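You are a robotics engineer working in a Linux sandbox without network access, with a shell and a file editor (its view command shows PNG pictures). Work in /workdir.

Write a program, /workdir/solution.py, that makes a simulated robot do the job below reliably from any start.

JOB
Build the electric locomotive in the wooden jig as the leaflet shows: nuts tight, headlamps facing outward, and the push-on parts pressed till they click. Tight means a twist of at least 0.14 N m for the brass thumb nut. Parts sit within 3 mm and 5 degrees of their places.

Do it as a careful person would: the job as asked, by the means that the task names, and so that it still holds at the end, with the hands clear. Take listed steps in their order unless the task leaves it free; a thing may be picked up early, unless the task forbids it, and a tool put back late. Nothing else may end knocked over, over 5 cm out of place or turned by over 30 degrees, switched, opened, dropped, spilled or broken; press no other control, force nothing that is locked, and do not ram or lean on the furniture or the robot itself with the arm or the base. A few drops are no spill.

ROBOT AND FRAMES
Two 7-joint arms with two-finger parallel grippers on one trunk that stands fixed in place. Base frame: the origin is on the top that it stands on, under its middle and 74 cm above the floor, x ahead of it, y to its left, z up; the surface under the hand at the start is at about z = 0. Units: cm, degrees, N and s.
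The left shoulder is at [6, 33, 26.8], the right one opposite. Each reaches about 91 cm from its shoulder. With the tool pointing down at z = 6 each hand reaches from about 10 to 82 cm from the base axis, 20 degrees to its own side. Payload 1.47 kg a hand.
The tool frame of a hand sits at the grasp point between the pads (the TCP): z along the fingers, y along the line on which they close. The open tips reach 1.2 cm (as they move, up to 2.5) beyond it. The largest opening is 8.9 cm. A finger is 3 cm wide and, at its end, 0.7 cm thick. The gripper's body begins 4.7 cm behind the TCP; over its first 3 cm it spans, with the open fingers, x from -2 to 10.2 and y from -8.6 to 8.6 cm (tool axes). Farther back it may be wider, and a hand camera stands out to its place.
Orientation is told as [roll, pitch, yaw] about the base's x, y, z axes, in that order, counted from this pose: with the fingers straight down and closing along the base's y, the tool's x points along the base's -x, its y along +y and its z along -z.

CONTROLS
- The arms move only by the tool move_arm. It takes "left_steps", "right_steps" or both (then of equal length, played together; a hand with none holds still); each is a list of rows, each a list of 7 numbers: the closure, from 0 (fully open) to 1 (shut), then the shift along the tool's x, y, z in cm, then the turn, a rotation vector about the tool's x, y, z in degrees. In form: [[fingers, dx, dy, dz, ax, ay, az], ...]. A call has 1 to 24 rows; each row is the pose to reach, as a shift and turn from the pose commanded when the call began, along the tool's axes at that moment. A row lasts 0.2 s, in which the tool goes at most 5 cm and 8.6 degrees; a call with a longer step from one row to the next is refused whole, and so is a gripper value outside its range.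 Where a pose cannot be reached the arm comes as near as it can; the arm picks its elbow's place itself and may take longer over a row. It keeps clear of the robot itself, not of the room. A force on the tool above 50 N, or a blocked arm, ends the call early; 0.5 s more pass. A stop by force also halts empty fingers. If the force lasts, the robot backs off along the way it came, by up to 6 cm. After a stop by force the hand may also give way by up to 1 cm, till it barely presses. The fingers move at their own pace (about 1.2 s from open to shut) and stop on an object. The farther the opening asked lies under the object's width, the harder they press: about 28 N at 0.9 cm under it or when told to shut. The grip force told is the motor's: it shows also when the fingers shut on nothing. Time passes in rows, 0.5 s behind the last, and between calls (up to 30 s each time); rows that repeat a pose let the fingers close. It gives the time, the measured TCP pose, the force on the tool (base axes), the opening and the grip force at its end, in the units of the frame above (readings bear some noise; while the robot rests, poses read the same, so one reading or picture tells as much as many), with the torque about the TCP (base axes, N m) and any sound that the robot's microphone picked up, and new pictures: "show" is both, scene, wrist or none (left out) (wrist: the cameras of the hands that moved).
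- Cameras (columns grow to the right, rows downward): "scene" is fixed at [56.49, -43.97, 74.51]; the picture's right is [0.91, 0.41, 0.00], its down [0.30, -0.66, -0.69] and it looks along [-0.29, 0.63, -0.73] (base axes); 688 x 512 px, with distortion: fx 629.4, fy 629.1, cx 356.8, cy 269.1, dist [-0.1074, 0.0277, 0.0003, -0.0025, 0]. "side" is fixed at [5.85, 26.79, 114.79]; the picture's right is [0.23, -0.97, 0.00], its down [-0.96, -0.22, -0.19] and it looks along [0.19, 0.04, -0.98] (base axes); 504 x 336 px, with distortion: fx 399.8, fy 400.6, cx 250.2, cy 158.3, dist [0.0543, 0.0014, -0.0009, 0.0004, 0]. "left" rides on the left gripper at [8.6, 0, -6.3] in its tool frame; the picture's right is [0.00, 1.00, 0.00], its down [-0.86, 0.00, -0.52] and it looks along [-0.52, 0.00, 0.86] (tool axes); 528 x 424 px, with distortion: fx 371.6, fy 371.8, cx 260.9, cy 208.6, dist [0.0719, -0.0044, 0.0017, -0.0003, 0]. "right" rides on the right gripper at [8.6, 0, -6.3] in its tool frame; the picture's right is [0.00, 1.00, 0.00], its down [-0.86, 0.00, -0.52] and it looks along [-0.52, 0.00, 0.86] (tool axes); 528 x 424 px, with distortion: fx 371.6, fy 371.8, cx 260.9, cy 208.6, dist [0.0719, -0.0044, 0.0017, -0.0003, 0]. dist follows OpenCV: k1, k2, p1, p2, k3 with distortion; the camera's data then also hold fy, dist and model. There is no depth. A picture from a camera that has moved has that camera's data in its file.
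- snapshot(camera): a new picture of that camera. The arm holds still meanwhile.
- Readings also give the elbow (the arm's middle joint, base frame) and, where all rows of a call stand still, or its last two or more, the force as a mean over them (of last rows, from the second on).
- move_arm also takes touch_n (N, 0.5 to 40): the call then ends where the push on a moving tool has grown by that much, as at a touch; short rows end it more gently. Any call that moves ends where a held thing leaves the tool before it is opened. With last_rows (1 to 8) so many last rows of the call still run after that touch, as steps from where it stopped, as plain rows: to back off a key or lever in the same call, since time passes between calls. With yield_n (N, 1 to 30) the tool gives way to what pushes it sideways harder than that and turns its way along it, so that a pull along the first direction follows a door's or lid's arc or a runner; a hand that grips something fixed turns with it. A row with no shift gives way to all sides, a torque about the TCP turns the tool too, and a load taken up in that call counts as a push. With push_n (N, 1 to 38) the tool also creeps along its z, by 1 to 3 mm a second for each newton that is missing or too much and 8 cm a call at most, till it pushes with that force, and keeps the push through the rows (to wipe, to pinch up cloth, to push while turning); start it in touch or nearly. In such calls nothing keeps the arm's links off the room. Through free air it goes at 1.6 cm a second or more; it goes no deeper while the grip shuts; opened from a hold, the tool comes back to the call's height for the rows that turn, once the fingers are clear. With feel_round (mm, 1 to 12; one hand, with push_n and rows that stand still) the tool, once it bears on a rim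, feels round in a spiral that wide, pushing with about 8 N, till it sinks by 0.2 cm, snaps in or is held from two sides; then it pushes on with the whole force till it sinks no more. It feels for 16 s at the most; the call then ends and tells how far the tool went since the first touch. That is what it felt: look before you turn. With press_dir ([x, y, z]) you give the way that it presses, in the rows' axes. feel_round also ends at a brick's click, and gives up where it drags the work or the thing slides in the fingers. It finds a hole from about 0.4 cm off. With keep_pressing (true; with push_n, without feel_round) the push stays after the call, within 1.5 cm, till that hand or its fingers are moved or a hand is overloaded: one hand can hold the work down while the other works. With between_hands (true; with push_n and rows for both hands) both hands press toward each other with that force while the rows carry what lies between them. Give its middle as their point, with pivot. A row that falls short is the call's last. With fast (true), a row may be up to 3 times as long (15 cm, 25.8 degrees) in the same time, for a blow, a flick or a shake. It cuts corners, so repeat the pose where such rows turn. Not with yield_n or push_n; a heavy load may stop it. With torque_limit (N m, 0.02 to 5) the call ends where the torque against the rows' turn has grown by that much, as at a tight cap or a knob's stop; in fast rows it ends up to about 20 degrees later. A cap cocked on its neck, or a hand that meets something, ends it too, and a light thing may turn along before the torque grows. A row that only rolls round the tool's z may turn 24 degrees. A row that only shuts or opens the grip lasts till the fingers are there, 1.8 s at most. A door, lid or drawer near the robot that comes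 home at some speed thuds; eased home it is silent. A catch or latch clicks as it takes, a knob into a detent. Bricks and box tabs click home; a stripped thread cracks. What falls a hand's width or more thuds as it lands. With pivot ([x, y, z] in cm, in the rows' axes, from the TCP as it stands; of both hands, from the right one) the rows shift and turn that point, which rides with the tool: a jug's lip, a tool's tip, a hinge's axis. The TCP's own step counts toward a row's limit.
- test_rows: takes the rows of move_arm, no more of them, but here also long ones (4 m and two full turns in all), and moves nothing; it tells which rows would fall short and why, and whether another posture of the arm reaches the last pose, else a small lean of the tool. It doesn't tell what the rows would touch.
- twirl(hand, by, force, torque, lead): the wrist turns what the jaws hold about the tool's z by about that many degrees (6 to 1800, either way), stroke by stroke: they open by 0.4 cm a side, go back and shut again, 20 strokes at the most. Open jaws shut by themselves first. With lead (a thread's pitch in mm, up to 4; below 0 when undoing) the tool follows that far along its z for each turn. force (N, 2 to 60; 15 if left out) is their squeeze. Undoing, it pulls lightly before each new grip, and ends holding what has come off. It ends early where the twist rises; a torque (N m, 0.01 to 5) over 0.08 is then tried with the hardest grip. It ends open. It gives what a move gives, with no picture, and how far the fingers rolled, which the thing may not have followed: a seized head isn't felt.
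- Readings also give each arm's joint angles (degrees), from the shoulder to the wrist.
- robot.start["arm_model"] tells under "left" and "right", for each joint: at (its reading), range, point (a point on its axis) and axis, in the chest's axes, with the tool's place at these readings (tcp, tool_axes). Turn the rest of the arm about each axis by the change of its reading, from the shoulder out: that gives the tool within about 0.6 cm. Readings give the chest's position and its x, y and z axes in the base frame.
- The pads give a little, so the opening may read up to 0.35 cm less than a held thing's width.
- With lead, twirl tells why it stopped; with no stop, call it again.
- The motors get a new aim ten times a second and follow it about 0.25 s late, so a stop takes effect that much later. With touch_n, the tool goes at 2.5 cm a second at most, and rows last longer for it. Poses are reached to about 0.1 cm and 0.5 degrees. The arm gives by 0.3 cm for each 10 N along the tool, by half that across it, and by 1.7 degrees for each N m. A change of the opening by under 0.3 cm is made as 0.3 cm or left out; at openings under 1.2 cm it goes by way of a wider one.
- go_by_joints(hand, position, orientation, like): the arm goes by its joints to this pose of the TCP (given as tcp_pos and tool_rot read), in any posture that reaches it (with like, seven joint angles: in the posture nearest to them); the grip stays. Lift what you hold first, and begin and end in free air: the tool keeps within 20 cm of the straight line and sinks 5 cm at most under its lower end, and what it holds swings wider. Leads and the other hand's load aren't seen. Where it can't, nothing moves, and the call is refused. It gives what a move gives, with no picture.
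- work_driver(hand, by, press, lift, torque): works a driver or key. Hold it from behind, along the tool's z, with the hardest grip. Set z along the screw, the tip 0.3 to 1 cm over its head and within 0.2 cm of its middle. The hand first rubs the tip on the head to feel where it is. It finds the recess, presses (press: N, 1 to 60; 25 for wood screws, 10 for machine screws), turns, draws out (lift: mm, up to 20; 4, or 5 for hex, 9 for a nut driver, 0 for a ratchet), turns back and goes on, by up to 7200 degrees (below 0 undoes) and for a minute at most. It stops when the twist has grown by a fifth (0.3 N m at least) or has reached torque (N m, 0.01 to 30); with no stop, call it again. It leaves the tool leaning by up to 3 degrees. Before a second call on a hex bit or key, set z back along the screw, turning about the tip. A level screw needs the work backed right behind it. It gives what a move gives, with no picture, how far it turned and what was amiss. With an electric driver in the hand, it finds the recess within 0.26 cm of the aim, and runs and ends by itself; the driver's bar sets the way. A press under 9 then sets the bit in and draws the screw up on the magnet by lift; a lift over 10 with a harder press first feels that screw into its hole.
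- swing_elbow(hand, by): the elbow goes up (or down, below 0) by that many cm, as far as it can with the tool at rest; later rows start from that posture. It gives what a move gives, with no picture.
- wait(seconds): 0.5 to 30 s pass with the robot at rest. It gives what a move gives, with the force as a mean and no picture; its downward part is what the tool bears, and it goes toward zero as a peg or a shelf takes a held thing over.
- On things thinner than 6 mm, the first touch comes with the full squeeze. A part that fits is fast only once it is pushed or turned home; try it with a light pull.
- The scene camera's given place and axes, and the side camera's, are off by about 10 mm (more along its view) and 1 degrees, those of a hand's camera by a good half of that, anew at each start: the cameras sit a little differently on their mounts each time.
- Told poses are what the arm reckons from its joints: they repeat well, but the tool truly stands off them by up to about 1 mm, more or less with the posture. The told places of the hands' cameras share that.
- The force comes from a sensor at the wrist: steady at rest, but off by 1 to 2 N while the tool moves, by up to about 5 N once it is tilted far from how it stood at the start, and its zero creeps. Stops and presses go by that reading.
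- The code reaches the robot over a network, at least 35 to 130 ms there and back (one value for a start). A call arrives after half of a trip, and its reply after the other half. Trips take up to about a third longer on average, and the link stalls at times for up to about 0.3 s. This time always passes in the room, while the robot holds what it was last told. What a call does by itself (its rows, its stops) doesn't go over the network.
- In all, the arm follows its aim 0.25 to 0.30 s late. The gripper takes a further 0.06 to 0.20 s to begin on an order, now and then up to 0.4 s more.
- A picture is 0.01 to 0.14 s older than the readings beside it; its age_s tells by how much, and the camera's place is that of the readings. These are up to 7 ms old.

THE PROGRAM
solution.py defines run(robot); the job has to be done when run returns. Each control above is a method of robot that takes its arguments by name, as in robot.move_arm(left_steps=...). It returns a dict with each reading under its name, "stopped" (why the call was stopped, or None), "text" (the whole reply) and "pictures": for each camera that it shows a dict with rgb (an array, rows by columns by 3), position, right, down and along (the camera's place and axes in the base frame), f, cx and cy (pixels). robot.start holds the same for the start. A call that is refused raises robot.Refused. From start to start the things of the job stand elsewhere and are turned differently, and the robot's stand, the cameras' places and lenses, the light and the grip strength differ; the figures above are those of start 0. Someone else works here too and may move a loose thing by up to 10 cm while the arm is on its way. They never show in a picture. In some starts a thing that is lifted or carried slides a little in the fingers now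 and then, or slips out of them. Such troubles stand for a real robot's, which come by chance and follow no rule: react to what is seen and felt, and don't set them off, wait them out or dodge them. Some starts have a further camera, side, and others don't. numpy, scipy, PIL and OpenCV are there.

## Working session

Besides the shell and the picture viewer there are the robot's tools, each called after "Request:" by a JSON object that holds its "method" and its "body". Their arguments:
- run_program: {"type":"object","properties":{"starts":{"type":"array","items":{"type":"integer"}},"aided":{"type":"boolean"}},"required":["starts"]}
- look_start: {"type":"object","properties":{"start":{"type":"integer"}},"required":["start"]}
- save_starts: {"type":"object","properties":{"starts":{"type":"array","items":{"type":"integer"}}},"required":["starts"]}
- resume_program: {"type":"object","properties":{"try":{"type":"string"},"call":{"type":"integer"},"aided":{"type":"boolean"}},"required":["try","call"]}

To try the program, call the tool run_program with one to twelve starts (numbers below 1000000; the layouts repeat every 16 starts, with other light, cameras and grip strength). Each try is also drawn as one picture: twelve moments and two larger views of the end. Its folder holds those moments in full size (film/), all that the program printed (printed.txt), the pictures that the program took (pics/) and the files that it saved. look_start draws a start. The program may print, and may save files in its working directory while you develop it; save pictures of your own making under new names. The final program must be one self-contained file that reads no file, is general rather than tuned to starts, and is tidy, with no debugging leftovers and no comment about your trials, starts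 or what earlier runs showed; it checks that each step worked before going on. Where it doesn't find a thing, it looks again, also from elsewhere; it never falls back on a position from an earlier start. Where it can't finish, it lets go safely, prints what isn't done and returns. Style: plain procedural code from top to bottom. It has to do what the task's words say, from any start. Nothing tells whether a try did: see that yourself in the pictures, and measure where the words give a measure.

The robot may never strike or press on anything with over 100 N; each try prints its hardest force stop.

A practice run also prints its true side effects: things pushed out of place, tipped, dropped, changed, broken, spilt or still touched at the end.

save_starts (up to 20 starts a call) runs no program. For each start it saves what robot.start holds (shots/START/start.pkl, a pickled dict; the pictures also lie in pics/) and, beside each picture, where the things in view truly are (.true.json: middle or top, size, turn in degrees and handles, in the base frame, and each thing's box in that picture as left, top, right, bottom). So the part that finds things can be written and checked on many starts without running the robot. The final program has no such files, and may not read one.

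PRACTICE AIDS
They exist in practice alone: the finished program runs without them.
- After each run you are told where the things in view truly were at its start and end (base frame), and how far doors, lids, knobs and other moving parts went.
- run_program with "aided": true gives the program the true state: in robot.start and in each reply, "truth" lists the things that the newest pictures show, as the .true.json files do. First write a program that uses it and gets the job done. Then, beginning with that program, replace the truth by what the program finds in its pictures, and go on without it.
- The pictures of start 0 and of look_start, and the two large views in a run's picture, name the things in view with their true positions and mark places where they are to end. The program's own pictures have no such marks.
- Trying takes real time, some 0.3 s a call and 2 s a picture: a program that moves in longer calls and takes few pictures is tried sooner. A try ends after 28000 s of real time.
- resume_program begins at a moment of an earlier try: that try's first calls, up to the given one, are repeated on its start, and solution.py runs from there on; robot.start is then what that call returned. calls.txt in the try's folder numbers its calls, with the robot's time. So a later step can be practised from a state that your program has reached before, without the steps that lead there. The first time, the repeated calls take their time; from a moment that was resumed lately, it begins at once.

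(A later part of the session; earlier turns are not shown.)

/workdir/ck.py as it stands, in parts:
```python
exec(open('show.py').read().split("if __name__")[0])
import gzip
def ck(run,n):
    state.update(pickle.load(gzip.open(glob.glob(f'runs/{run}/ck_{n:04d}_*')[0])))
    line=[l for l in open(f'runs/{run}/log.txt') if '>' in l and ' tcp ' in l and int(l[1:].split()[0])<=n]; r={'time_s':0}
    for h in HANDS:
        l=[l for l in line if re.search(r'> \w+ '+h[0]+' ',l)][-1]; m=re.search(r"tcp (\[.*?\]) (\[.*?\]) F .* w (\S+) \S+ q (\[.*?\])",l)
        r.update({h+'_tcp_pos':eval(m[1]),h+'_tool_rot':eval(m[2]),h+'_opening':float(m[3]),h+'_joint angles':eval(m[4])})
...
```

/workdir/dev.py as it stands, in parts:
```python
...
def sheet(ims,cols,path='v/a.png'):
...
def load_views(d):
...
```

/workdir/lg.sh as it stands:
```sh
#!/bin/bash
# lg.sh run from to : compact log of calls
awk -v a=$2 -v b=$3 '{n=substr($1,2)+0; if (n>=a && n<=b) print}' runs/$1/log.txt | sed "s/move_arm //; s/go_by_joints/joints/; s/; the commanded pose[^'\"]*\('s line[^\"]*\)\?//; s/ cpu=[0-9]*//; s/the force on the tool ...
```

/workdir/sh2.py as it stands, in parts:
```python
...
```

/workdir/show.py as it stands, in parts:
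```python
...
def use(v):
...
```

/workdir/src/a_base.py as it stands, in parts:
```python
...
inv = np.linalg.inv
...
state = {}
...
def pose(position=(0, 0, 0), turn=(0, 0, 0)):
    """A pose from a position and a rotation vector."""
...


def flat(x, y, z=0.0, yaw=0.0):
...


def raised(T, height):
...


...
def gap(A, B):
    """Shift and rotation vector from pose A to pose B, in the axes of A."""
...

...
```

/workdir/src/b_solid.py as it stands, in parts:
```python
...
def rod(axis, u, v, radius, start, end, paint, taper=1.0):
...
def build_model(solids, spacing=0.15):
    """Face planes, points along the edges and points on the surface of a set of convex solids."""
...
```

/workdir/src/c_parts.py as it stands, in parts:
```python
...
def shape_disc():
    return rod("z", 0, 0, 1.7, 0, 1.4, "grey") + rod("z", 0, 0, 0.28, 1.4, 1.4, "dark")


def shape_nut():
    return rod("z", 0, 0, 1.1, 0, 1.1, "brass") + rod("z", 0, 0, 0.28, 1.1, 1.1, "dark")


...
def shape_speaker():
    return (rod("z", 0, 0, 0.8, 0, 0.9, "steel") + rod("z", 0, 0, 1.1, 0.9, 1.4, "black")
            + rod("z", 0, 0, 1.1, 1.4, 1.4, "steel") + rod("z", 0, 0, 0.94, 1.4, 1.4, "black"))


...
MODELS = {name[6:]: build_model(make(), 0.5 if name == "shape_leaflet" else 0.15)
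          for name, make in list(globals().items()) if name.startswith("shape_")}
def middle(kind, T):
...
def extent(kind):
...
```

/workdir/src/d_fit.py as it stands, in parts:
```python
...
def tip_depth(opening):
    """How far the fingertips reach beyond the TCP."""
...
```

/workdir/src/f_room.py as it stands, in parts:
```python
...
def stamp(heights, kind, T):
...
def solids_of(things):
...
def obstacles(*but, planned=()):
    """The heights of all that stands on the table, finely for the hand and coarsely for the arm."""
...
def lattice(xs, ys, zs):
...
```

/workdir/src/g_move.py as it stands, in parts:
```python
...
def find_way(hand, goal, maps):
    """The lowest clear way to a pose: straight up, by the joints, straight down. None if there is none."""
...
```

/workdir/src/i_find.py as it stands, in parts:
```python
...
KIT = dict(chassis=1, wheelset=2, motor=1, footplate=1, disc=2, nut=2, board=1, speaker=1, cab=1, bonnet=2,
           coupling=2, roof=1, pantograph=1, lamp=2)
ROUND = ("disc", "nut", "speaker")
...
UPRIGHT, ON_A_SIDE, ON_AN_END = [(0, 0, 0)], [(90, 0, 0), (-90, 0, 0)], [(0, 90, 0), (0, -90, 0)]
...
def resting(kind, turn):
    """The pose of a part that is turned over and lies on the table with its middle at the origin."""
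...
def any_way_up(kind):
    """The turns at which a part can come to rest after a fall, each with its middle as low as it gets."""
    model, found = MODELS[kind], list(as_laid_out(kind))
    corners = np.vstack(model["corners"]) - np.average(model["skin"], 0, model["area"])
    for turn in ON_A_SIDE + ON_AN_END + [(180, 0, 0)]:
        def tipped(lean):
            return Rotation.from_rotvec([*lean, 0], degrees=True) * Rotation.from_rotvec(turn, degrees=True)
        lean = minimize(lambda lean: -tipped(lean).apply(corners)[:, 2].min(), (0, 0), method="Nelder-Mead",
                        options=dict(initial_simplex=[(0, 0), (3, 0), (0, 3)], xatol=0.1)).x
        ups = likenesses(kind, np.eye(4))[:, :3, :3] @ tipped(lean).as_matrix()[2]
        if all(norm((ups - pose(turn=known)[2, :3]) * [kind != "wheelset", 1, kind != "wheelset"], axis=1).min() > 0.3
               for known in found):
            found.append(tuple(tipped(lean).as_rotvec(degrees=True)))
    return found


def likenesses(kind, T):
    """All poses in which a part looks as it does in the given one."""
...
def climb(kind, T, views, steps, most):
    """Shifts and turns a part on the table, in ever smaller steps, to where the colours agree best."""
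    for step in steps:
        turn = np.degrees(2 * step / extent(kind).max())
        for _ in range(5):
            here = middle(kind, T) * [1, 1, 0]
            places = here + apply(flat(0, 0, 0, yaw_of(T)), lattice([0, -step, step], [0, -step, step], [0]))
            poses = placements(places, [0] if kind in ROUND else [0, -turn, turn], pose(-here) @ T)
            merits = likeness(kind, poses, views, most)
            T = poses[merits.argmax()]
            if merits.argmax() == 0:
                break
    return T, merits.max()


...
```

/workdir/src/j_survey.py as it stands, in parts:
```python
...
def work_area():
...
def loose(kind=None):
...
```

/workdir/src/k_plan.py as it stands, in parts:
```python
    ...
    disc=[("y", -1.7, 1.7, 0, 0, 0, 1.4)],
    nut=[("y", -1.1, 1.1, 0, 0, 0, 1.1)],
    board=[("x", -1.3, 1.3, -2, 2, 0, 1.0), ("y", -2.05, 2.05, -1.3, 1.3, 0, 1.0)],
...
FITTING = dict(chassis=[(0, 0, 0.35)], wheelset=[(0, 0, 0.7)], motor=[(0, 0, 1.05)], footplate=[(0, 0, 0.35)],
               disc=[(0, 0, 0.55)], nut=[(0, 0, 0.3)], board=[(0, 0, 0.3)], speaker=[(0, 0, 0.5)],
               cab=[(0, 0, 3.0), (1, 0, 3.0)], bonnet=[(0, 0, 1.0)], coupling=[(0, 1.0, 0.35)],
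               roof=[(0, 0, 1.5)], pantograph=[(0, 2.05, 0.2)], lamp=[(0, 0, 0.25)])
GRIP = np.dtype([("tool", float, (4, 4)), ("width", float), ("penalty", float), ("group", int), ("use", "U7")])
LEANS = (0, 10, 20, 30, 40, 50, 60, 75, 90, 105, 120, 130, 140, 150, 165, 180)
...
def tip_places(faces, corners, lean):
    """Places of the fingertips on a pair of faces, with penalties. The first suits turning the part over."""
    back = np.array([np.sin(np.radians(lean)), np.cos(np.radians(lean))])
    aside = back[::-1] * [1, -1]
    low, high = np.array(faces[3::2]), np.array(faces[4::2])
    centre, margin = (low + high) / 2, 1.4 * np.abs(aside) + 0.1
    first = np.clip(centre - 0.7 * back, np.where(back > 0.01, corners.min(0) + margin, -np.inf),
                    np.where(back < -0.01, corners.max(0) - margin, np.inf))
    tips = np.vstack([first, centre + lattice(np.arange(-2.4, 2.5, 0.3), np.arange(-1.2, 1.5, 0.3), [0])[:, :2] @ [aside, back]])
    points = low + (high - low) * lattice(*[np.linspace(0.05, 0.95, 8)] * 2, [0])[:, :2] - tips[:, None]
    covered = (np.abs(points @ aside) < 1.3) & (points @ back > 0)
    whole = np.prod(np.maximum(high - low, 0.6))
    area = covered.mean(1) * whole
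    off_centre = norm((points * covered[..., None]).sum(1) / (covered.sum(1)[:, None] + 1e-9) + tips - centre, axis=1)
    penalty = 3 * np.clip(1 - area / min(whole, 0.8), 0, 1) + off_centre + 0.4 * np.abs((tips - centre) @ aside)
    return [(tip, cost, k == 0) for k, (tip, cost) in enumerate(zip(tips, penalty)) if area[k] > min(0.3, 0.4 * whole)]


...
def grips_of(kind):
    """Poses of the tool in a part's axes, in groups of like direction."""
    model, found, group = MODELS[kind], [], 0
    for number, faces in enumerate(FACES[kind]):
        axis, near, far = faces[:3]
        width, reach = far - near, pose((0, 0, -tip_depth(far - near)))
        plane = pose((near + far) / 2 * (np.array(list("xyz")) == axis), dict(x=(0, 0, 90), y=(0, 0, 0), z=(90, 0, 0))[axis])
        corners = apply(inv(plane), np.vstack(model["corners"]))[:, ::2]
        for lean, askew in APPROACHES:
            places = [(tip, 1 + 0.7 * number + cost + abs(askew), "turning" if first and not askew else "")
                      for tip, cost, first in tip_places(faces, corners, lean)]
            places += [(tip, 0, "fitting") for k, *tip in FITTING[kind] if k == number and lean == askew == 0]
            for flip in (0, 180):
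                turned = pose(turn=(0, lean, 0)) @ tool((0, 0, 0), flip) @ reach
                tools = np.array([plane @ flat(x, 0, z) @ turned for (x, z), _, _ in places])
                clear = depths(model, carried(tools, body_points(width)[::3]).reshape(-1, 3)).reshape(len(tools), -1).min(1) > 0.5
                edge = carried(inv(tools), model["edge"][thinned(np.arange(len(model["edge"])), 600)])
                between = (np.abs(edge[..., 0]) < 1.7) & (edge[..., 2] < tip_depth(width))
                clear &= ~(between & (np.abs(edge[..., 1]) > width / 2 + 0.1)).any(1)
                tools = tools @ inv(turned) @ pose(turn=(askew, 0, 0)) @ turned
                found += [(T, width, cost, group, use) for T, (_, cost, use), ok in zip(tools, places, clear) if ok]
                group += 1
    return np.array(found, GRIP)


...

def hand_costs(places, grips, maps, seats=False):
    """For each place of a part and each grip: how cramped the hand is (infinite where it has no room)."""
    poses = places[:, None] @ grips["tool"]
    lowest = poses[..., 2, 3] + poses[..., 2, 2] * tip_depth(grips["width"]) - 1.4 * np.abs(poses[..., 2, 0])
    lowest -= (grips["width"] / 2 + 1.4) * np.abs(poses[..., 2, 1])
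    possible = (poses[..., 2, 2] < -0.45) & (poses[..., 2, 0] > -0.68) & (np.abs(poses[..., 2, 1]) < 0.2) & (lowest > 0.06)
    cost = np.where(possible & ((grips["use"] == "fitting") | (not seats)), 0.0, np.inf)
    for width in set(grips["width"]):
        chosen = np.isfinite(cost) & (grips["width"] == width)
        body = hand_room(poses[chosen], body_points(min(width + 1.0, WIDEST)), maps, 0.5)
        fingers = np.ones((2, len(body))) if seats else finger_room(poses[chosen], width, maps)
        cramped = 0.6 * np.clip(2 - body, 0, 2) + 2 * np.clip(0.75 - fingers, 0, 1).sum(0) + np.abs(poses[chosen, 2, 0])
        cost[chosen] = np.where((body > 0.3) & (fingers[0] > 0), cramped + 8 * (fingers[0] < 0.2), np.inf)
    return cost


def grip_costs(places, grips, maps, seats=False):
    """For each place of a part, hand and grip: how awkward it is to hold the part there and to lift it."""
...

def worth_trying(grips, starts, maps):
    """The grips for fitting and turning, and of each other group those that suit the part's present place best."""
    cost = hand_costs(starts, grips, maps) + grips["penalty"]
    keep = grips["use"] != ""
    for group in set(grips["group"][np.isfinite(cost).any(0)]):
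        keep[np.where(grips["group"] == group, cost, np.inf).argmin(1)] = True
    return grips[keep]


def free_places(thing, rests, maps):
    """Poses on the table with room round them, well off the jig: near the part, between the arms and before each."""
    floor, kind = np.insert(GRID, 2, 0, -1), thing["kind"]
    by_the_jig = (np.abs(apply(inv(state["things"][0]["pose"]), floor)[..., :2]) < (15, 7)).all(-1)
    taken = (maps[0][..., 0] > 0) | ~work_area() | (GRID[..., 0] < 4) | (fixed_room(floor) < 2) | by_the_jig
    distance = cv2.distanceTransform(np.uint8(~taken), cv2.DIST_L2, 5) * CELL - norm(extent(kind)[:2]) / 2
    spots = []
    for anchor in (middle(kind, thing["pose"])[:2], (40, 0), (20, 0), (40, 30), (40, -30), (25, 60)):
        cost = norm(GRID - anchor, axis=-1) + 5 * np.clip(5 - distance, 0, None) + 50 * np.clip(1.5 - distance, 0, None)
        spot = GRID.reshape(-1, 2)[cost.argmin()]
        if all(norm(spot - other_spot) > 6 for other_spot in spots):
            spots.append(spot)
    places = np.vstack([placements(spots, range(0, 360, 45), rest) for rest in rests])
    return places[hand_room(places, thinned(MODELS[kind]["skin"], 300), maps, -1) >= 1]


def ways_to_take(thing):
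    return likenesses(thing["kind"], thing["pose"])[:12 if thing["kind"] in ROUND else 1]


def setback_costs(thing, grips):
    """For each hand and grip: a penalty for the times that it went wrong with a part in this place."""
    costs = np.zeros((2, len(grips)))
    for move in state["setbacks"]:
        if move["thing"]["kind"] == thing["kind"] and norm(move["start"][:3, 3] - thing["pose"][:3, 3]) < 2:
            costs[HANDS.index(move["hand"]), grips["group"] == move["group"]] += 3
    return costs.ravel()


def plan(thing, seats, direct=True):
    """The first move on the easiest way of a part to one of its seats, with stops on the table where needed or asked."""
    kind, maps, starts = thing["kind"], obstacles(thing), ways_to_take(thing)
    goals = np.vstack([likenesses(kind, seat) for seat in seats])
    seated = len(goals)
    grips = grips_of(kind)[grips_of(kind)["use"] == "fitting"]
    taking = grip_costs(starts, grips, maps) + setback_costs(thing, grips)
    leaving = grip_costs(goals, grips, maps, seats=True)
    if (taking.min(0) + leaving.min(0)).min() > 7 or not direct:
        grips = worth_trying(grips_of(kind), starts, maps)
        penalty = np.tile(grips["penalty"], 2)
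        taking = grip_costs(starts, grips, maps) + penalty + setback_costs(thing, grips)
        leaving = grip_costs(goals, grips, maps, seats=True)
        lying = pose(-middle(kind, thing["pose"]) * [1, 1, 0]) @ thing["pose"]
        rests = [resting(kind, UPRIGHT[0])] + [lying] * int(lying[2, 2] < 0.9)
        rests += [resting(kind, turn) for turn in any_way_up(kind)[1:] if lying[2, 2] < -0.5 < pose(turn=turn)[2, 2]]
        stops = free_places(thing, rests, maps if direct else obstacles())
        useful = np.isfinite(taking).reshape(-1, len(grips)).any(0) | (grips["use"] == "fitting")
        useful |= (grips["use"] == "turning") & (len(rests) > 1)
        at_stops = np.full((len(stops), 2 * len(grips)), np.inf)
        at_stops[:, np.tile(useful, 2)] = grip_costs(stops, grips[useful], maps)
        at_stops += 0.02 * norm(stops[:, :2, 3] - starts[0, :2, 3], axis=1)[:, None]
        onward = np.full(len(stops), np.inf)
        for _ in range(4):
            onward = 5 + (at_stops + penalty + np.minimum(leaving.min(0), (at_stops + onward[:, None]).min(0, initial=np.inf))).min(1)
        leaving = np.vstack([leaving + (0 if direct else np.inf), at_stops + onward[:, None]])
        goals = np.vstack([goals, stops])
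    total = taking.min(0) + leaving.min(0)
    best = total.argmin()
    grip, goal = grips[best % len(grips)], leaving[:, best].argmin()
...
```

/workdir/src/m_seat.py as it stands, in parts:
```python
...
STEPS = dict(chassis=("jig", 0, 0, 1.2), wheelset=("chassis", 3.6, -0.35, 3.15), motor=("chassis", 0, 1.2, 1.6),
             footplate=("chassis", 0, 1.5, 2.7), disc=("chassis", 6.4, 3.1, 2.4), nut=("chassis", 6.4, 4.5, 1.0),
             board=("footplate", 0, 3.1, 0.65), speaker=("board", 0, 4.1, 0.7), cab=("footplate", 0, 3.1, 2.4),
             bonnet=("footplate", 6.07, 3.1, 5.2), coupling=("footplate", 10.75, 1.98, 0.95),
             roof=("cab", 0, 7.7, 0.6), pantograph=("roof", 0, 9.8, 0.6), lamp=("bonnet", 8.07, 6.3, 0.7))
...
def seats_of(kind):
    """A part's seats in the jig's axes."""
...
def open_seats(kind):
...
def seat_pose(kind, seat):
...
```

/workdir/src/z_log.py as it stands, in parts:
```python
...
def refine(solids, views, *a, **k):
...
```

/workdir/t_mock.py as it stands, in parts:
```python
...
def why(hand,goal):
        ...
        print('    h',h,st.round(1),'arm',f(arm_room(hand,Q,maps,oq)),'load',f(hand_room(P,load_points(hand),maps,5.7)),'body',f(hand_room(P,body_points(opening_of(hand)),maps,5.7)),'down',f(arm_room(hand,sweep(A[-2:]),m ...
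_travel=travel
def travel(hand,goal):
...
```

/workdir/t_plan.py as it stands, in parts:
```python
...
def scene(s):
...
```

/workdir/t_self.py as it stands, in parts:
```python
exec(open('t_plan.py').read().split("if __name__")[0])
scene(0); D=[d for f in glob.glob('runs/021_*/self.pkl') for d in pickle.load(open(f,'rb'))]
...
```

```bash
cd /workdir && cat > t.py <<'E'
exec(open('dev.py').read())
V={v['number']:v for v in load_views('019_start21')}
for n in (57,67,76,82):
    print(n,[{k:x for k,x in t.items() if k not in('box','handles')} for t in V[n]['truth'] if 'disc' in t['name'] or 'nut' in t['name']])
V={v['number']:v for v in load_views('019_start17')}
print([t for t in V[96]['truth'] if 'speaker' in t['name']])
E
python t.py | cut -c1-700; ls runs/019_start21
```

```text
57 [{'name': 'round ballast disc', 'centre': [40.3, 31.8, 0.7], 'size': [3.4, 3.4, 1.4], 'yaw': 169.0, 'tilt': 180, 'foot_top_z': [0.0, 1.4]}, {'name': 'brass thumb nut', 'centre': [26.7, 34.0, 0.6], 'size': [2.2, 2.2, 1.1], 'yaw': -10.0, 'tilt': 0, 'foot_top_z': [0.0, 1.1]}, {'name': 'brass thumb nut', 'centre': [32.3, 49.1, 0.6], 'size': [2.2, 2.2, 1.1], 'yaw': -79.0, 'tilt': 0, 'foot_top_z': [0.0, 1.1]}]
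67 [{'name': 'round ballast disc', 'centre': [26.9, 0.7, 6.4], 'size': [3.4, 3.4, 1.4], 'yaw': -44.0, 'tilt': 180, 'foot_top_z': [5.7, 7.1]}, {'name': 'round ballast disc', 'centre': [13.4, 43.0, 0.7], 'size': [3.4, 3.4, 1.4], 'yaw': 142.0, 'tilt': 0, 'foot_top_z': [0.0, 1.4]}, {'name': 'brass thumb nut', 'centre': [26.7, 34.0, 0.6], 'size': [2.2, 2.2, 1.1], 'yaw': -10.0, 'tilt': 0, 'foot_top_z': [0.0, 1.1]}, {'name': 'brass thumb nut', 'centre': [32.3, 49.1, 0.6], 'size': [2.2, 2.2, 1.1], 'yaw': -79.0, 'tilt': 0, 'foot_top_z': [0.0, 1.1]}]
76 [{'name': 'round ballast disc', 'centre': [27.0, 0.7, 6.4], 'size': [3.4, 3.4, 1.4], 'yaw': -44.0, 'tilt': 180, 'foot_top_z': [5.7, 7.1]}, {'name': 'brass thumb nut', 'centre': [26.7, 34.0, 0.6], 'size': [2.2, 2.2, 1.1], 'yaw': -10.0, 'tilt': 0, 'foot_top_z': [0.0, 1.1]}, {'name': 'brass thumb nut', 'centre': [32.3, 49.1, 0.6], 'size': [2.2, 2.2, 1.1], 'yaw': -79.0, 'tilt': 0, 'foot_top_z': [0.0, 1.1]}]
82 [{'name': 'round ballast disc', 'centre': [27.0, 0.7, 6.4], 'size': [3.4, 3.4, 1.4], 'yaw': -44.0, 'tilt': 180, 'foot_top_z': [5.7, 7.1]}, {'name': 'brass thumb nut', 'centre': [26.7, 34.0, 0.6], 'size': [2.2, 2.2, 1.1], 'yaw': -10.0, 'tilt': 0, 'foot_top_z': [0.0, 1.1]}, {'name': 'brass thumb nut', 'centre': [38.4, 29.6, 0.6], 'size': [2.2, 2.2, 1.1], 'yaw': -166.0, 'tilt': 180, 'foot_top_z': [0.0, 1.1]}]
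[{'name': 'small loudspeaker', 'centre': [26.7, -0.5, 1.3], 'size': [2.2, 2.2, 1.4], 'yaw': -109.0, 'tilt': 133, 'foot_top_z': [-0.3, 2.9]}]
calls.txt
ck_0043_chassis.pkl.gz
ck_0075_wheelset.pkl.gz
ck_0091_recover.pkl.gz
ck_0107_wheelset.pkl.gz
ck_0129_wheelset.pkl.gz
ck_0157_wheelset.pkl.gz
ck_0178_wheelset.pkl.gz
ck_0215_motor.pkl.gz
ck_0234_recover.pkl.gz
ck_0243_motor.pkl.gz
ck_0271_footplate.pkl.gz
ck_0299_disc.pkl.gz
ck_0319_recover.pkl.gz
ck_0324_recover.pkl.gz
ck_0335_disc.pkl.gz
ck_0367_disc.pkl.gz
ck_0382_recover.pkl.gz
ck_0408_disc.pkl.gz
ck_0428_disc.pkl.gz
ck_0465_nut.pkl.gz
ck_0479_recover.pkl.gz
ck_0492_nut.pkl.gz
ck_0507_recover.pkl.gz
ck_0516_nut.pkl.gz
ck_0531_recover.pkl.gz
ck_0540_nut.pkl.gz
ck_0565_recover.pkl.gz
ck_0567_recover.pkl.gz
ck_0569_recover.pkl.gz
ck_0571_recover.pkl.gz
ck_0573_recover.pkl.gz
ck_0575_recover.pkl.gz
ck_0577_recover.pkl.gz
film
film.png
log.txt
pics
printed.txt
solution.py
views.pkl
```

```bash
cd /workdir && export W=150; ./lg.sh 019_start18 68 82 | grep -v "> wait"; ./lg.sh 019_start18 90 100 | grep -v "> wait" | tail -7; ./lg.sh 019_start20 794 817 | grep -v "> wait" | grep -vE "search|\[80[5-9]"
```

```text
[68 t=123] > r (4,[0.21,-1.35,-0.01,-3.77,-0,-0,0]) tcp [39.77,-1.72,8.47] [-0.2,-19.6,-135] F [0.2,0,-0.8]  w 7 0  
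[68 t=123] PLAN coupling left 10.8 False [26.44 38.76 -0.02] [46.12 32.77 0. ] w 1.2 tilt -20 up 1
[69 t=126] > joints r tcp [48.18,-33.96,32.16] [0.4,-9.8,179.5] F [-0.3,0,-0.2]  w 7 0  
[70 t=129] > joints r tcp [25.09,-52.08,49.96] [0.2,0.1,135.2] F [0,0,0]  w 7 0.1  
[71 t=131] > joints l tcp [26.6,38.98,8.04] [0.1,-5.1,-167.9] F [-0.1,-0.1,0]  w 8.89 0.1  
[72 t=133] > l (2,[0.44,0,0,0,0,0,0]) tcp [26.6,39.01,8.05] [0,-5.1,-167.9] F [0,-0.1,0]  w 5 0.1  
[74 t=134] view 16 left pick_up F [0,-0.2,0]
[74 t=134] relocate coupling True 0.53 [-0.05 -0.05 -0. -0. 0. 0.11]
[75 t=135] > l (2,[0.71,0,0,0,0,0,0]) tcp [26.6,39.01,8.05] [0,-5.1,-167.9] F [0,-0.2,0.1]  w 2.59 0.1  
[76 t=136] > joints l tcp [26.03,38.75,6.92] [-0.1,-20.2,-167.8] F [0.2,-0.4,0.3]  w 2.59 0.1  
[77 t=140] > l (14,[0.71,1.36,0.03,3.76,-0,0,-0]) {'touch_n': 3} tcp [26.03,38.69,2.88] [-0.1,-20.1,-167.8] F [0.2,-0.2,0.2]  w 2.59 0.1  
[78 t=141] > l (2,[1,0,0,0,0,0,0]) tcp [26.03,38.69,2.89] [-0.1,-20.1,-167.8] F [0.1,-0.3,0.2]  w 1.19 27.9  
[80 t=142] view 17 left take F [0.1,-0.3,0.2]
[80 t=142] took coupling 0 [0. 0. 0.] [ 0. 0. -0.] w 1.19
[80 t=142] TROUBLE the fingers did not get the coupling as they should
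[81 t=144] > l (2,[0.8,0,0,0,0,0,0]) tcp [26.03,38.69,2.88] [-0.1,-20.1,-167.8] F [0.2,-0.3,0.2]  w 1.75 0.1  
[82 t=145] > l (4,[0.8,-1.37,-0.01,-3.76,-0,0,-0]) tcp [26.01,38.7,6.93] [-0.1,-20.1,-167.8] F [0.1,-0.3,-0.3]  w 1.75 0.1  
[96 t=166] view 21 left pick_up F [0,-0.3,0]
[96 t=166] relocate coupling True 0.5 [ 0.01 -0.07 -0. 0. 0. -0.45]
[97 t=168] > l (2,[0.71,0,0,0,0,0,0]) tcp [26.59,39.07,7.99] [0,-5.2,-167.9] F [0,-0.3,0.1]  w 2.59 0.1  
[98 t=168] > joints l tcp [25.64,38.72,6.85] [0.1,-10,-168.1] F [0,-0.2,0.2]  w 2.59 0  
[99 t=172] > l (14,[0.71,0.68,-0.01,3.99,0,0,0]) {'touch_n': 3} tcp [25.65,38.74,2.7] [0.1,-9.9,-168.1] F [0.3,-0.4,0.7]  w 2.55 0.1  ["stopped in row
[99 t=172] TROUBLE the fingers met something on their way to the coupling
[100 t=173] > l (2,[0.71,0,0,0,0,0,0]) tcp [25.65,38.74,2.7] [0.1,-9.9,-168.1] F [0.2,-0.3,0.5]  w 2.55 0  
[794 t=1537] > r (1,[0,1.81,-0.01,-3.16,0,0,-0]) tcp [16.4,-29.86,36.03] [0,29.7,-46.7] F [-0.1,0,-0.2]  w 8.87 0.1  
[795 t=1540] > joints r tcp [16.2,-29.65,34.6] [-7.2,-4.2,-116.8] F [-0.3,-0.2,0.2]  w 8.87 0  
[796 t=1542] > joints r tcp [18.24,-27.55,35.96] [0.1,15,173.4] F [-0.5,0.1,0.3]  w 8.87 0.1  
[797 t=1543] > r (2,[0,-1,-0,3.54,0,-0,0]) tcp [18.17,-27.51,32.27] [0.1,15,173.5] F [-0.4,-0.1,0]  w 8.87 0  
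[799 t=1544] MAP gone [] new [] missing [] clutter 236
[799 t=1544] PLAN lamp right 23 False [ 13.65 -26.99 0.65] [ 38.95 -29.67 0.65] w 2 tilt -40 up 0
[800 t=1548] > joints r tcp [17.44,-20.94,18.13] [0,-5.1,-113.3] F [-0.5,0.8,0]  w 8.87 0.1  
[801 t=1550] > r (2,[0.44,0,0,0,0,0,0]) tcp [17.43,-20.95,18.14] [0,-5.1,-113.3] F [-0.3,0,0]  w 5 0.1  
[803 t=1551] view 125 right pick_up F [-0.5,-0.2,0]
[803 t=1551] relocate lamp True 0.63 [ 0.12 -0. -0.07 0. -1.33 0. ]
[804 t=1553] > r (2,[0.62,0,0,0,0,0,0]) tcp [17.43,-20.95,18.14] [0,-5.1,-113.3] F [-0.1,-0.5,0.1]  w 3.4 0  
[810 t=1557] > r (1,[0.62,-0.35,-0.05,2.11,-0.36,-5.52,-0.31]) tcp [15.89,-24.74,9.23] [-0.3,-32.3,-114.7] F [-0.5,-0.1,0.2]  w 3.4 0  
[811 t=1558] > r (1,[0.62,-0.32,-0.09,2.03,-0.11,-5.05,0.12]) tcp [15.17,-25.92,7.74] [-0.4,-37,-114.7] F [-0.3,-0.1,0.2]  w 3.4 0  
[812 t=1558] > r (1,[0.62,-0.11,0,1.12,-0.37,-3,0.04]) tcp [15.13,-26.26,7.39] [-0.1,-38.5,-114.9] F [-0.2,0.1,0.3]  w 3.4 0.1  
[813 t=1560] > r (15,[0.62,2.45,-0.1,3.77,-0.2,-1.5,-0.12]) {'touch_n': 3} tcp [15.11,-26.27,7.27] [-0.1,-38.5,-114.9] F [-0.1,0.2,0.3]  w 3.4 0  
[814 t=1561] > r (2,[1,0,0,0,0,0,0]) tcp [15.11,-26.27,7.27] [-0.1,-38.5,-114.9] F [-0.4,0.2,0.1]  w 0 22.5  
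[816 t=1562] view 126 right take F [-0.6,0,0.5]
[816 t=1562] took lamp 0.76 [ 0.08 -0.05 0. ] [ 0. -0. 0.69] w 0
[816 t=1562] TROUBLE the fingers did not get the lamp as they should
[817 t=1564] > r (2,[0.93,0,0,0,0,0,0]) tcp [15.11,-26.27,7.27] [-0.1,-38.5,-114.9] F [-0.3,0,0.3]  w 0.59 0  
```

```bash
cd /workdir && cat > t.py <<'E'
exec(open('ck.py').read())
src=open('t_mock.py').read(); exec(src[src.index('def why'):src.index('_travel=travel')])
os.environ['WHY']='1'
ck('019_start21',567)
h=state['held']; g=raised(state['move']['start']@inv(h['grip']),2.5)
print(find_way('right',g,obstacles()) is not None); why('right',g)
ims=[]
for run,n in (('019_start17',569),('019_start22',239),('019_start20',799),('019_start17',589)):
    ck(run,n); c=state['clutter']; im=np.full(c.shape+(3,),255,np.uint8); im[~work_area()]=200; im[c>0]=np.c_[255-40*c[c>0],0*c[c>0],40*c[c>0]]
    hh=np.zeros_like(c)
    for k,T in solids_of(state['things']): stamp(hh,k,T)
    im[hh>0]=(0,160,0); ims.append(np.ascontiguousarray(im[100:460][::-1,::-1]))
sheet(ims,2)
E
python t.py
```

```text
False
   from [27. 14. 13.] yaw 9 tilt -1 [ 61  14   5 115  -2  51  -8] to [39. 30.  5.] yaw -2 tilt -8 [62 81  0 37  0 97  2]
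    h 10 [ 0. inf inf] arm 6.5/4.0@0.9/4.0 load 2.5/0.0@0.4/0.0 body 2.5/0.0@0.7/0.0 down 4.0/0.0@0.7/0.0
    h 16 [ 0. inf inf] arm 6.2/-1.0@1.0/-1.0 load 2.5/0.0@0.3/0.0 body 2.5/0.0@0.6/0.0 down -1.0/-1.0@0.0/0.0
    h 26 [ 0. inf inf] arm 5.8/-26.0@1.0/-26.0 load 2.5/0.0@0.4/0.0 body 2.5/0.0@0.3/0.0 down -26.0/-26.0@0.0/0.0
```

View /workdir/v/a.png

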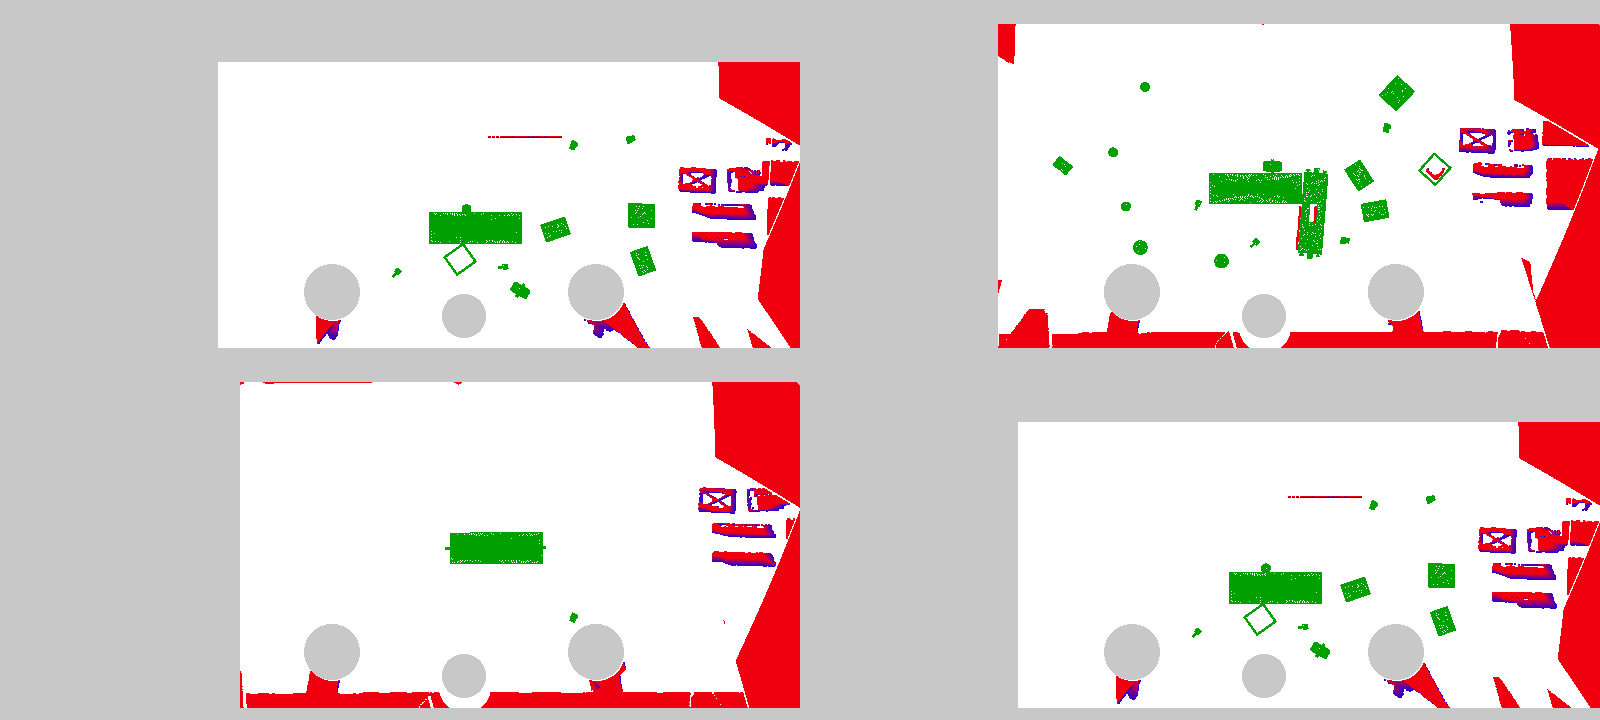

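```bash
cd /workdir && cp -r src old/src_ctx7
python - <<'E'
import re
def sub(f,a,b,n=1):
    s=open(f).read(); assert s.count(a)>=1,(f,a[:60]); open(f,'w').write(s.replace(a,b) if n==0 else s.replace(a,b,n))
sub('src/c_parts.py','''    return rod("z", 0, 0, 1.1, 0, 1.1, "brass") + rod("z", 0, 0, 0.28, 1.1, 1.1, "dark")''',
'''    return (rod("z", 0, 0, 0.76, 0, 0.22, "brass") + rod("z", 0, 0, 1.1, 0.22, 1.1, "brass")
            + rod("z", 0, 0, 0.28, 1.1, 1.1, "dark") + rod("z", 0, 0, 0.28, -0.001, -0.001, "dark"))''')
sub('src/c_parts.py','''    return rod("z", 0, 0, 1.7, 0, 1.4, "grey") + rod("z", 0, 0, 0.28, 1.4, 1.4, "dark")''',
'''    return rod("z", 0, 0, 1.7, 0, 1.4, "grey") + rod("z", 0, 0, 0.28, 1.4, 1.4, "dark")''')
sub('src/c_parts.py','''            + rod("z", 0, 0, 1.1, 1.4, 1.4, "steel") + rod("z", 0, 0, 0.94, 1.4, 1.4, "black"))''',
'''            + rod("z", 0, 0, 1.1, 1.4, 1.4, "steel") + rod("z", 0, 0, 0.94, 1.4, 1.4, "black")
            + rod("z", 0, 0, 0.22, -0.001, -0.001, "dark"))''')
sub('src/k_plan.py','nut=[("y", -1.1, 1.1, 0, 0, 0, 1.1)]','nut=[("y", -1.1, 1.1, 0, 0, 0.22, 1.1)]')
E
cat > t.py <<'E'
exec(open('show.py').read().split("if __name__")[0])
from itertools import product
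def nut(h,r,R=1.1): return build_model(rod("z",0,0,r,0,h,"brass")+rod("z",0,0,R,h,1.1,"brass")+rod("z",0,0,.28,1.1,1.1,"dark")+rod("z",0,0,.28,-.001,-.001,"dark"))
A={v['number']:v for v in load_views('019_start23')}; B={v['number']:v for v in load_views('019_start21')}
fl=pose((0,0,1.1),(180,0,0))
for h,r,R in [(.15,.76,1.1),(.2,.76,1.1),(.25,.76,1.1),(.3,.76,1.1),(.2,.72,1.1),(.2,.8,1.1),(.2,.76,1.07),(.25,.76,1.07),(.2,.76,1.04)]:
    MODELS['nut']=nut(h,r,R); o=[]
    for v,F in ((A[53],np.eye(4)),(A[54],np.eye(4)),(B[83],fl),(B[91],fl)):
        use(v); T=v['tool']@v['held'][1]@F
        ch,m=refine([('nut',T)],[v],(.2,.1,.003,.1,.1,.1),(7,4,2.5,1.5,1.2),(),500,v['tool']); o.append(m)
    print(h,r,R,np.round(o,2))
for k in KIT: print(k,[(resting(k,t)[2,:3].round(2).tolist(),round(float(middle(k,resting(k,t))[2]),2)) for t in any_way_up(k)[1:]])
E
python t.py
```

```text
0.15 0.76 1.1 [0.67 0.64 0.66 0.72]
0.2 0.76 1.1 [0.74 0.74 0.74 0.74]
0.25 0.76 1.1 [0.76 0.73 0.7  0.63]
0.3 0.76 1.1 [0.67 0.68 0.57 0.54]
0.2 0.72 1.1 [0.74 0.74 0.7  0.68]
0.2 0.8 1.1 [0.74 0.74 0.61 0.62]
0.2 0.76 1.07 [0.71 0.73 0.69 0.6 ]
0.25 0.76 1.07 [0.65 0.67 0.58 0.52]
0.2 0.76 1.04 [0.56 0.58 0.55 0.44]
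chassis [([0.0, 1.0, 0.0], 1.2), ([-1.0, 0.0, 0.0], 8.4), ([0.0, 0.0, -1.0], 2.75)]
wheelset [([0.0, 1.0, 0.0], 1.9)]
motor [([0.0, 1.0, 0.0], 0.85), ([-1.0, 0.0, 0.0], 4.5), ([0.0, 0.0, -1.0], 1.0)]
footplate [([0.0, 1.0, 0.0], 2.9), ([0.0, -0.0, -1.0], 1.13)]
disc [([-0.11, 0.99, -0.0], 1.69), ([0.0, 0.0, -1.0], 0.7)]
nut [([-0.11, 0.99, 0.0], 1.03), ([0.0, 0.0, -1.0], 0.55)]
board [([0.0, 1.0, 0.0], 2.05), ([-1.0, 0.0, 0.0], 1.3), ([0.0, 0.0, -1.0], 0.85)]
speaker [([-0.31, 0.9, 0.31], 0.97), ([0.0, 0.0, -1.0], 0.7)]
cab [([0.0, 1.0, 0.0], 2.8), ([-1.0, 0.0, 0.0], 2.95), ([0.0, 0.0, -1.0], 2.6)]
bonnet [([0.0, 1.0, 0.0], 2.2), ([0.0, -1.0, 0.0], 2.2), ([-1.0, 0.0, 0.0], 3.1), ([1.0, 0.0, 0.0], 3.1), ([0.14, 0.0, -0.99], 1.67)]
coupling [([0.0, 1.0, 0.0], 0.6), ([0.0, -1.0, 0.0], 0.6), ([-1.0, 0.0, 0.0], 1.2), ([1.0, 0.0, 0.0], 1.2), ([0.0, 0.0, -1.0], 0.75)]
roof [([0.0, 1.0, 0.0], 2.9), ([-1.0, 0.0, 0.0], 3.3), ([0.0, 0.0, -1.0], 1.35)]
pantograph [([-0.0, 0.97, 0.25], 1.5), ([-0.98, 0.0, 0.21], 2.13), ([0.0, 0.0, -1.0], 1.33)]
lamp [([0.0, 1.0, 0.0], 0.65), ([0.0, -1.0, 0.0], 0.65), ([-1.0, 0.0, 0.0], 0.75), ([0.98, -0.0, 0.2], 0.72)]
```

```bash
cd /workdir && cat > ed.py <<'E'
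def sub(f,a,b):
    f='src/'+f; s=open(f).read(); assert s.count(a)==1,(f,s.count(a),a[:70]); open(f,'w').write(s.replace(a,b))
def cut(f,a,z,b):
    f='src/'+f; s=open(f).read(); assert s.count(a)==1,(f,s.count(a),a[:70]); i=s.index(a); j=s.index(z,i) if z else len(s); open(f,'w').write(s[:i]+b+s[j:])
E
python - <<'E'
from ed import *
# ---- planner
cut('k_plan.py','GRIP = np.dtype','LEANS =','''GRIP = np.dtype([("tool", float, (4, 4)), ("width", float), ("penalty", float), ("group", int), ("fitting", bool)])
''')
sub('k_plan.py','''"""Places of the fingertips on a pair of faces, with penalties. The first suits turning the part over."""''','''"""Places of the fingertips on a pair of faces, with penalties."""''')
sub('k_plan.py','''    first = np.clip(centre - 0.7 * back, np.where(back > 0.01, corners.min(0) + margin, -np.inf),
                    np.where(back < -0.01, corners.max(0) - margin, np.inf))
    tips = np.vstack([first, centre + lattice(np.arange(-2.4, 2.5, 0.3), np.arange(-1.2, 1.5, 0.3), [0])[:, :2] @ [aside, back]])
''','''    tucked_in = np.clip(centre - 0.7 * back, np.where(back > 0.01, corners.min(0) + margin, -np.inf),
                        np.where(back < -0.01, corners.max(0) - margin, np.inf))
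    steps = lattice(np.arange(-2.4, 2.5, 0.3), np.arange(-1.2, 1.5, 0.3), [0])[:, :2]
    tips = np.vstack([tucked_in, centre + steps @ [aside, back]])
''')
sub('k_plan.py','''    return [(tip, cost, k == 0) for k, (tip, cost) in enumerate(zip(tips, penalty)) if area[k] > min(0.3, 0.4 * whole)]''',
'''    return [(tips[k], penalty[k]) for k in np.flatnonzero(area > min(0.3, 0.4 * whole))]''')
sub('k_plan.py','''            places = [(tip, 1 + 0.7 * number + cost + abs(askew), "turning" if first and not askew else "")
                      for tip, cost, first in tip_places(faces, corners, lean)]
            places += [(tip, 0, "fitting") for k, *tip in FITTING[kind] if k == number and lean == askew == 0]
''','''            places = [(tip, 1 + 0.7 * number + cost + abs(askew)) for tip, cost in tip_places(faces, corners, lean)]
            places += [(tip, 0) for k, *tip in FITTING[kind] if k == number and lean == askew == 0]
''')
sub('k_plan.py','for (x, z), _, _ in places','for (x, z), _ in places')
sub('k_plan.py','''found += [(T, width, cost, group, use) for T, (_, cost, use), ok in zip(tools, places, clear) if ok]''','''found += [(T, width, cost, group, cost == 0) for T, (_, cost), ok in zip(tools, places, clear) if ok]''')
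cut('k_plan.py','def hand_costs','    for width in set','''def off_the_table(places, grips):
    """For each place of a part and each grip: whether the hand leans no more than it can and stays off the table."""
    x, y, z, height = np.moveaxis((places[:, None] @ grips["tool"])[..., 2, :], -1, 0)
    tips = height + z * tip_depth(grips["width"]) - 1.4 * np.abs(x) - (grips["width"] / 2 + 1.4) * np.abs(y)
    body = height + np.minimum(10.8 * x - 6.2 * z, -5.5 * x - 8.1 * z)
    return (z < -0.45) & (x > -0.68) & (np.abs(y) < 0.2) & (tips > 0.06) & (body > 0.5)


def hand_costs(places, grips, maps, seats=False):
    """For each place of a part and each grip: how cramped the hand is (infinite where it has no room)."""
    poses = places[:, None] @ grips["tool"]
    cost = np.where(off_the_table(places, grips) & (grips["fitting"] | (not seats)), 0.0, np.inf)
''')
cut('k_plan.py','def worth_trying','def free_places','''def worth_trying(grips, starts, maps, rests=()):
    """The fitting grips and the best of each group for taking a part to some rests, or from one rest to another."""
    costs = [hand_costs(starts, grips, maps)]
    if rests:
        there = np.where(off_the_table(np.array(rests), grips), 0, np.inf)
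        costs = [costs[0] + cost for cost in there] + [there[k] + there[:k] for k in range(len(rests))]
    costs, keep = np.vstack(costs) + grips["penalty"], grips["fitting"].copy()
    for group in set(grips["group"][np.isfinite(costs).any(0)]):
        own = np.where(grips["group"] == group, costs, np.inf)
        keep[own.argmin(1)[np.isfinite(own).any(1)]] = True
    return grips[keep]


''')
cut('k_plan.py','def ways_to_take','def setback_costs','''def ways_to_take(thing):
    """The poses in which to think of a part. A round one can be taken all round, or across where it leans."""
    kind, T = thing["kind"], thing["pose"]
    if kind not in ROUND:
        return T[None]
    return likenesses(kind, T @ flat(0, 0, 0, np.degrees(np.arctan2(-T[2, 1], -T[2, 0]))))[:12]


def set_down_as_it_is(kind, T):
    return resting(kind, gap(np.eye(4), T)[3:])


''')
cut('k_plan.py','''    grips = grips_of(kind)[grips_of(kind)["use"] == "fitting"]''','''        at_stops += 0.02''','''    grips = grips_of(kind)[grips_of(kind)["fitting"]]
    taking = grip_costs(starts, grips, maps) + setback_costs(thing, grips)
    leaving = grip_costs(goals, grips, maps, seats=True)
    if (taking.min(0) + leaving.min(0)).min() > 7 or not direct:
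        lying = set_down_as_it_is(kind, starts[0])
        rests = [resting(kind, UPRIGHT[0])] + [lying] * int(lying[2, 2] < 0.9)
        rests += [resting(kind, turn) for turn in any_way_up(kind)[1:] if lying[2, 2] < -0.5 < pose(turn=turn)[2, 2]]
        grips = worth_trying(grips_of(kind), starts, maps, rests)
        penalty = np.tile(grips["penalty"], 2)
        taking = grip_costs(starts, grips, maps) + penalty + setback_costs(thing, grips)
        leaving = grip_costs(goals, grips, maps, seats=True)
        stops = free_places(thing, rests, maps if direct else obstacles())
        at_stops = grip_costs(stops, grips, maps)
''')
sub('k_plan.py','at_stops += 0.02 * norm','at_stops += 0.02 * norm')
sub('i_find.py','''    for turn in ON_A_SIDE + ON_AN_END + [(180, 0, 0)]:''','''    for turn in ON_AN_END * (extent(kind)[0] < 8) + ON_A_SIDE + [(180, 0, 0)]:''')
sub('i_find.py','''initial_simplex=[(0, 0), (3, 0), (0, 3)]''','''initial_simplex=[(0, 0), (14, 0), (0, 14)]''')
sub('i_find.py','''[0] if kind in ROUND else [0, -turn, turn]''','''[0] if kind in ROUND and T[2, 2] > 0.9 else [0, -turn, turn]''')
E
cat > t_turn.py <<'E'
exec(open('t_plan.py').read().split("if __name__")[0])
s=int(sys.argv[1]); rng=np.random.default_rng(s)
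for kind in sys.argv[2:] or STEPS:
    out=[]
    for turn in any_way_up(kind)[1:]:
        scene(s); state['held']=None; jig=state['things'][0]['pose']
        for k in list(STEPS)[:list(STEPS).index(kind)]:
            for th,seat in zip(loose(k),seats_of(k)): th.update(seat=seat,pose=jig@seat)
        th=loose(kind)[0]; rest=resting(kind,turn); P=free_places(th,[rest],obstacles(th)); th['pose']=P[rng.integers(8)]
        t=time.process_time(); txt=''
        for n in range(6):
            m=plan(th,[seat_pose(kind,x) for x in open_seats(kind)])
            if m['cost']==np.inf: txt+='FAIL'; break
            txt+=f"{m['cost']:.0f}{m['hand'][0]} "; th['pose']=m['goal']
            if m['seated']: break
        out.append(f"{rest[2,:3].round(1)}: {txt}({time.process_time()-t:.0f}s)")
    print(kind,' | '.join(out).replace('  ',' '),flush=True)
E
(python t_turn.py 3 chassis wheelset motor footplate disc nut board speaker cab > o0 2>&1 &  python t_turn.py 3 bonnet coupling roof pantograph lamp > o1 2>&1; wait); cat o0 o1
```

```text
Traceback (most recent call last):
  File "/workdir/t_turn.py", line 5, in <module>
    for turn in any_way_up(kind)[1:]:
                ~~~~~~~~~~^^^^^^
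  File "/workdir/src/i_find.py", line 28, in any_way_up
    for turn in ON_AN_END * (extent(kind)[0] < 8) + ON_A_SIDE + [(180, 0, 0)]:
                ~~~~~~~~~~^~~~~~~~~~~~~~~~~~~~~~~
TypeError: can't multiply sequence by non-int of type 'numpy.bool'
Traceback (most recent call last):
  File "/workdir/t_turn.py", line 5, in <module>
    for turn in any_way_up(kind)[1:]:
                ~~~~~~~~~~^^^^^^
  File "/workdir/src/i_find.py", line 28, in any_way_up
    for turn in ON_AN_END * (extent(kind)[0] < 8) + ON_A_SIDE + [(180, 0, 0)]:
                ~~~~~~~~~~^~~~~~~~~~~~~~~~~~~~~~~
TypeError: can't multiply sequence by non-int of type 'numpy.bool'
```

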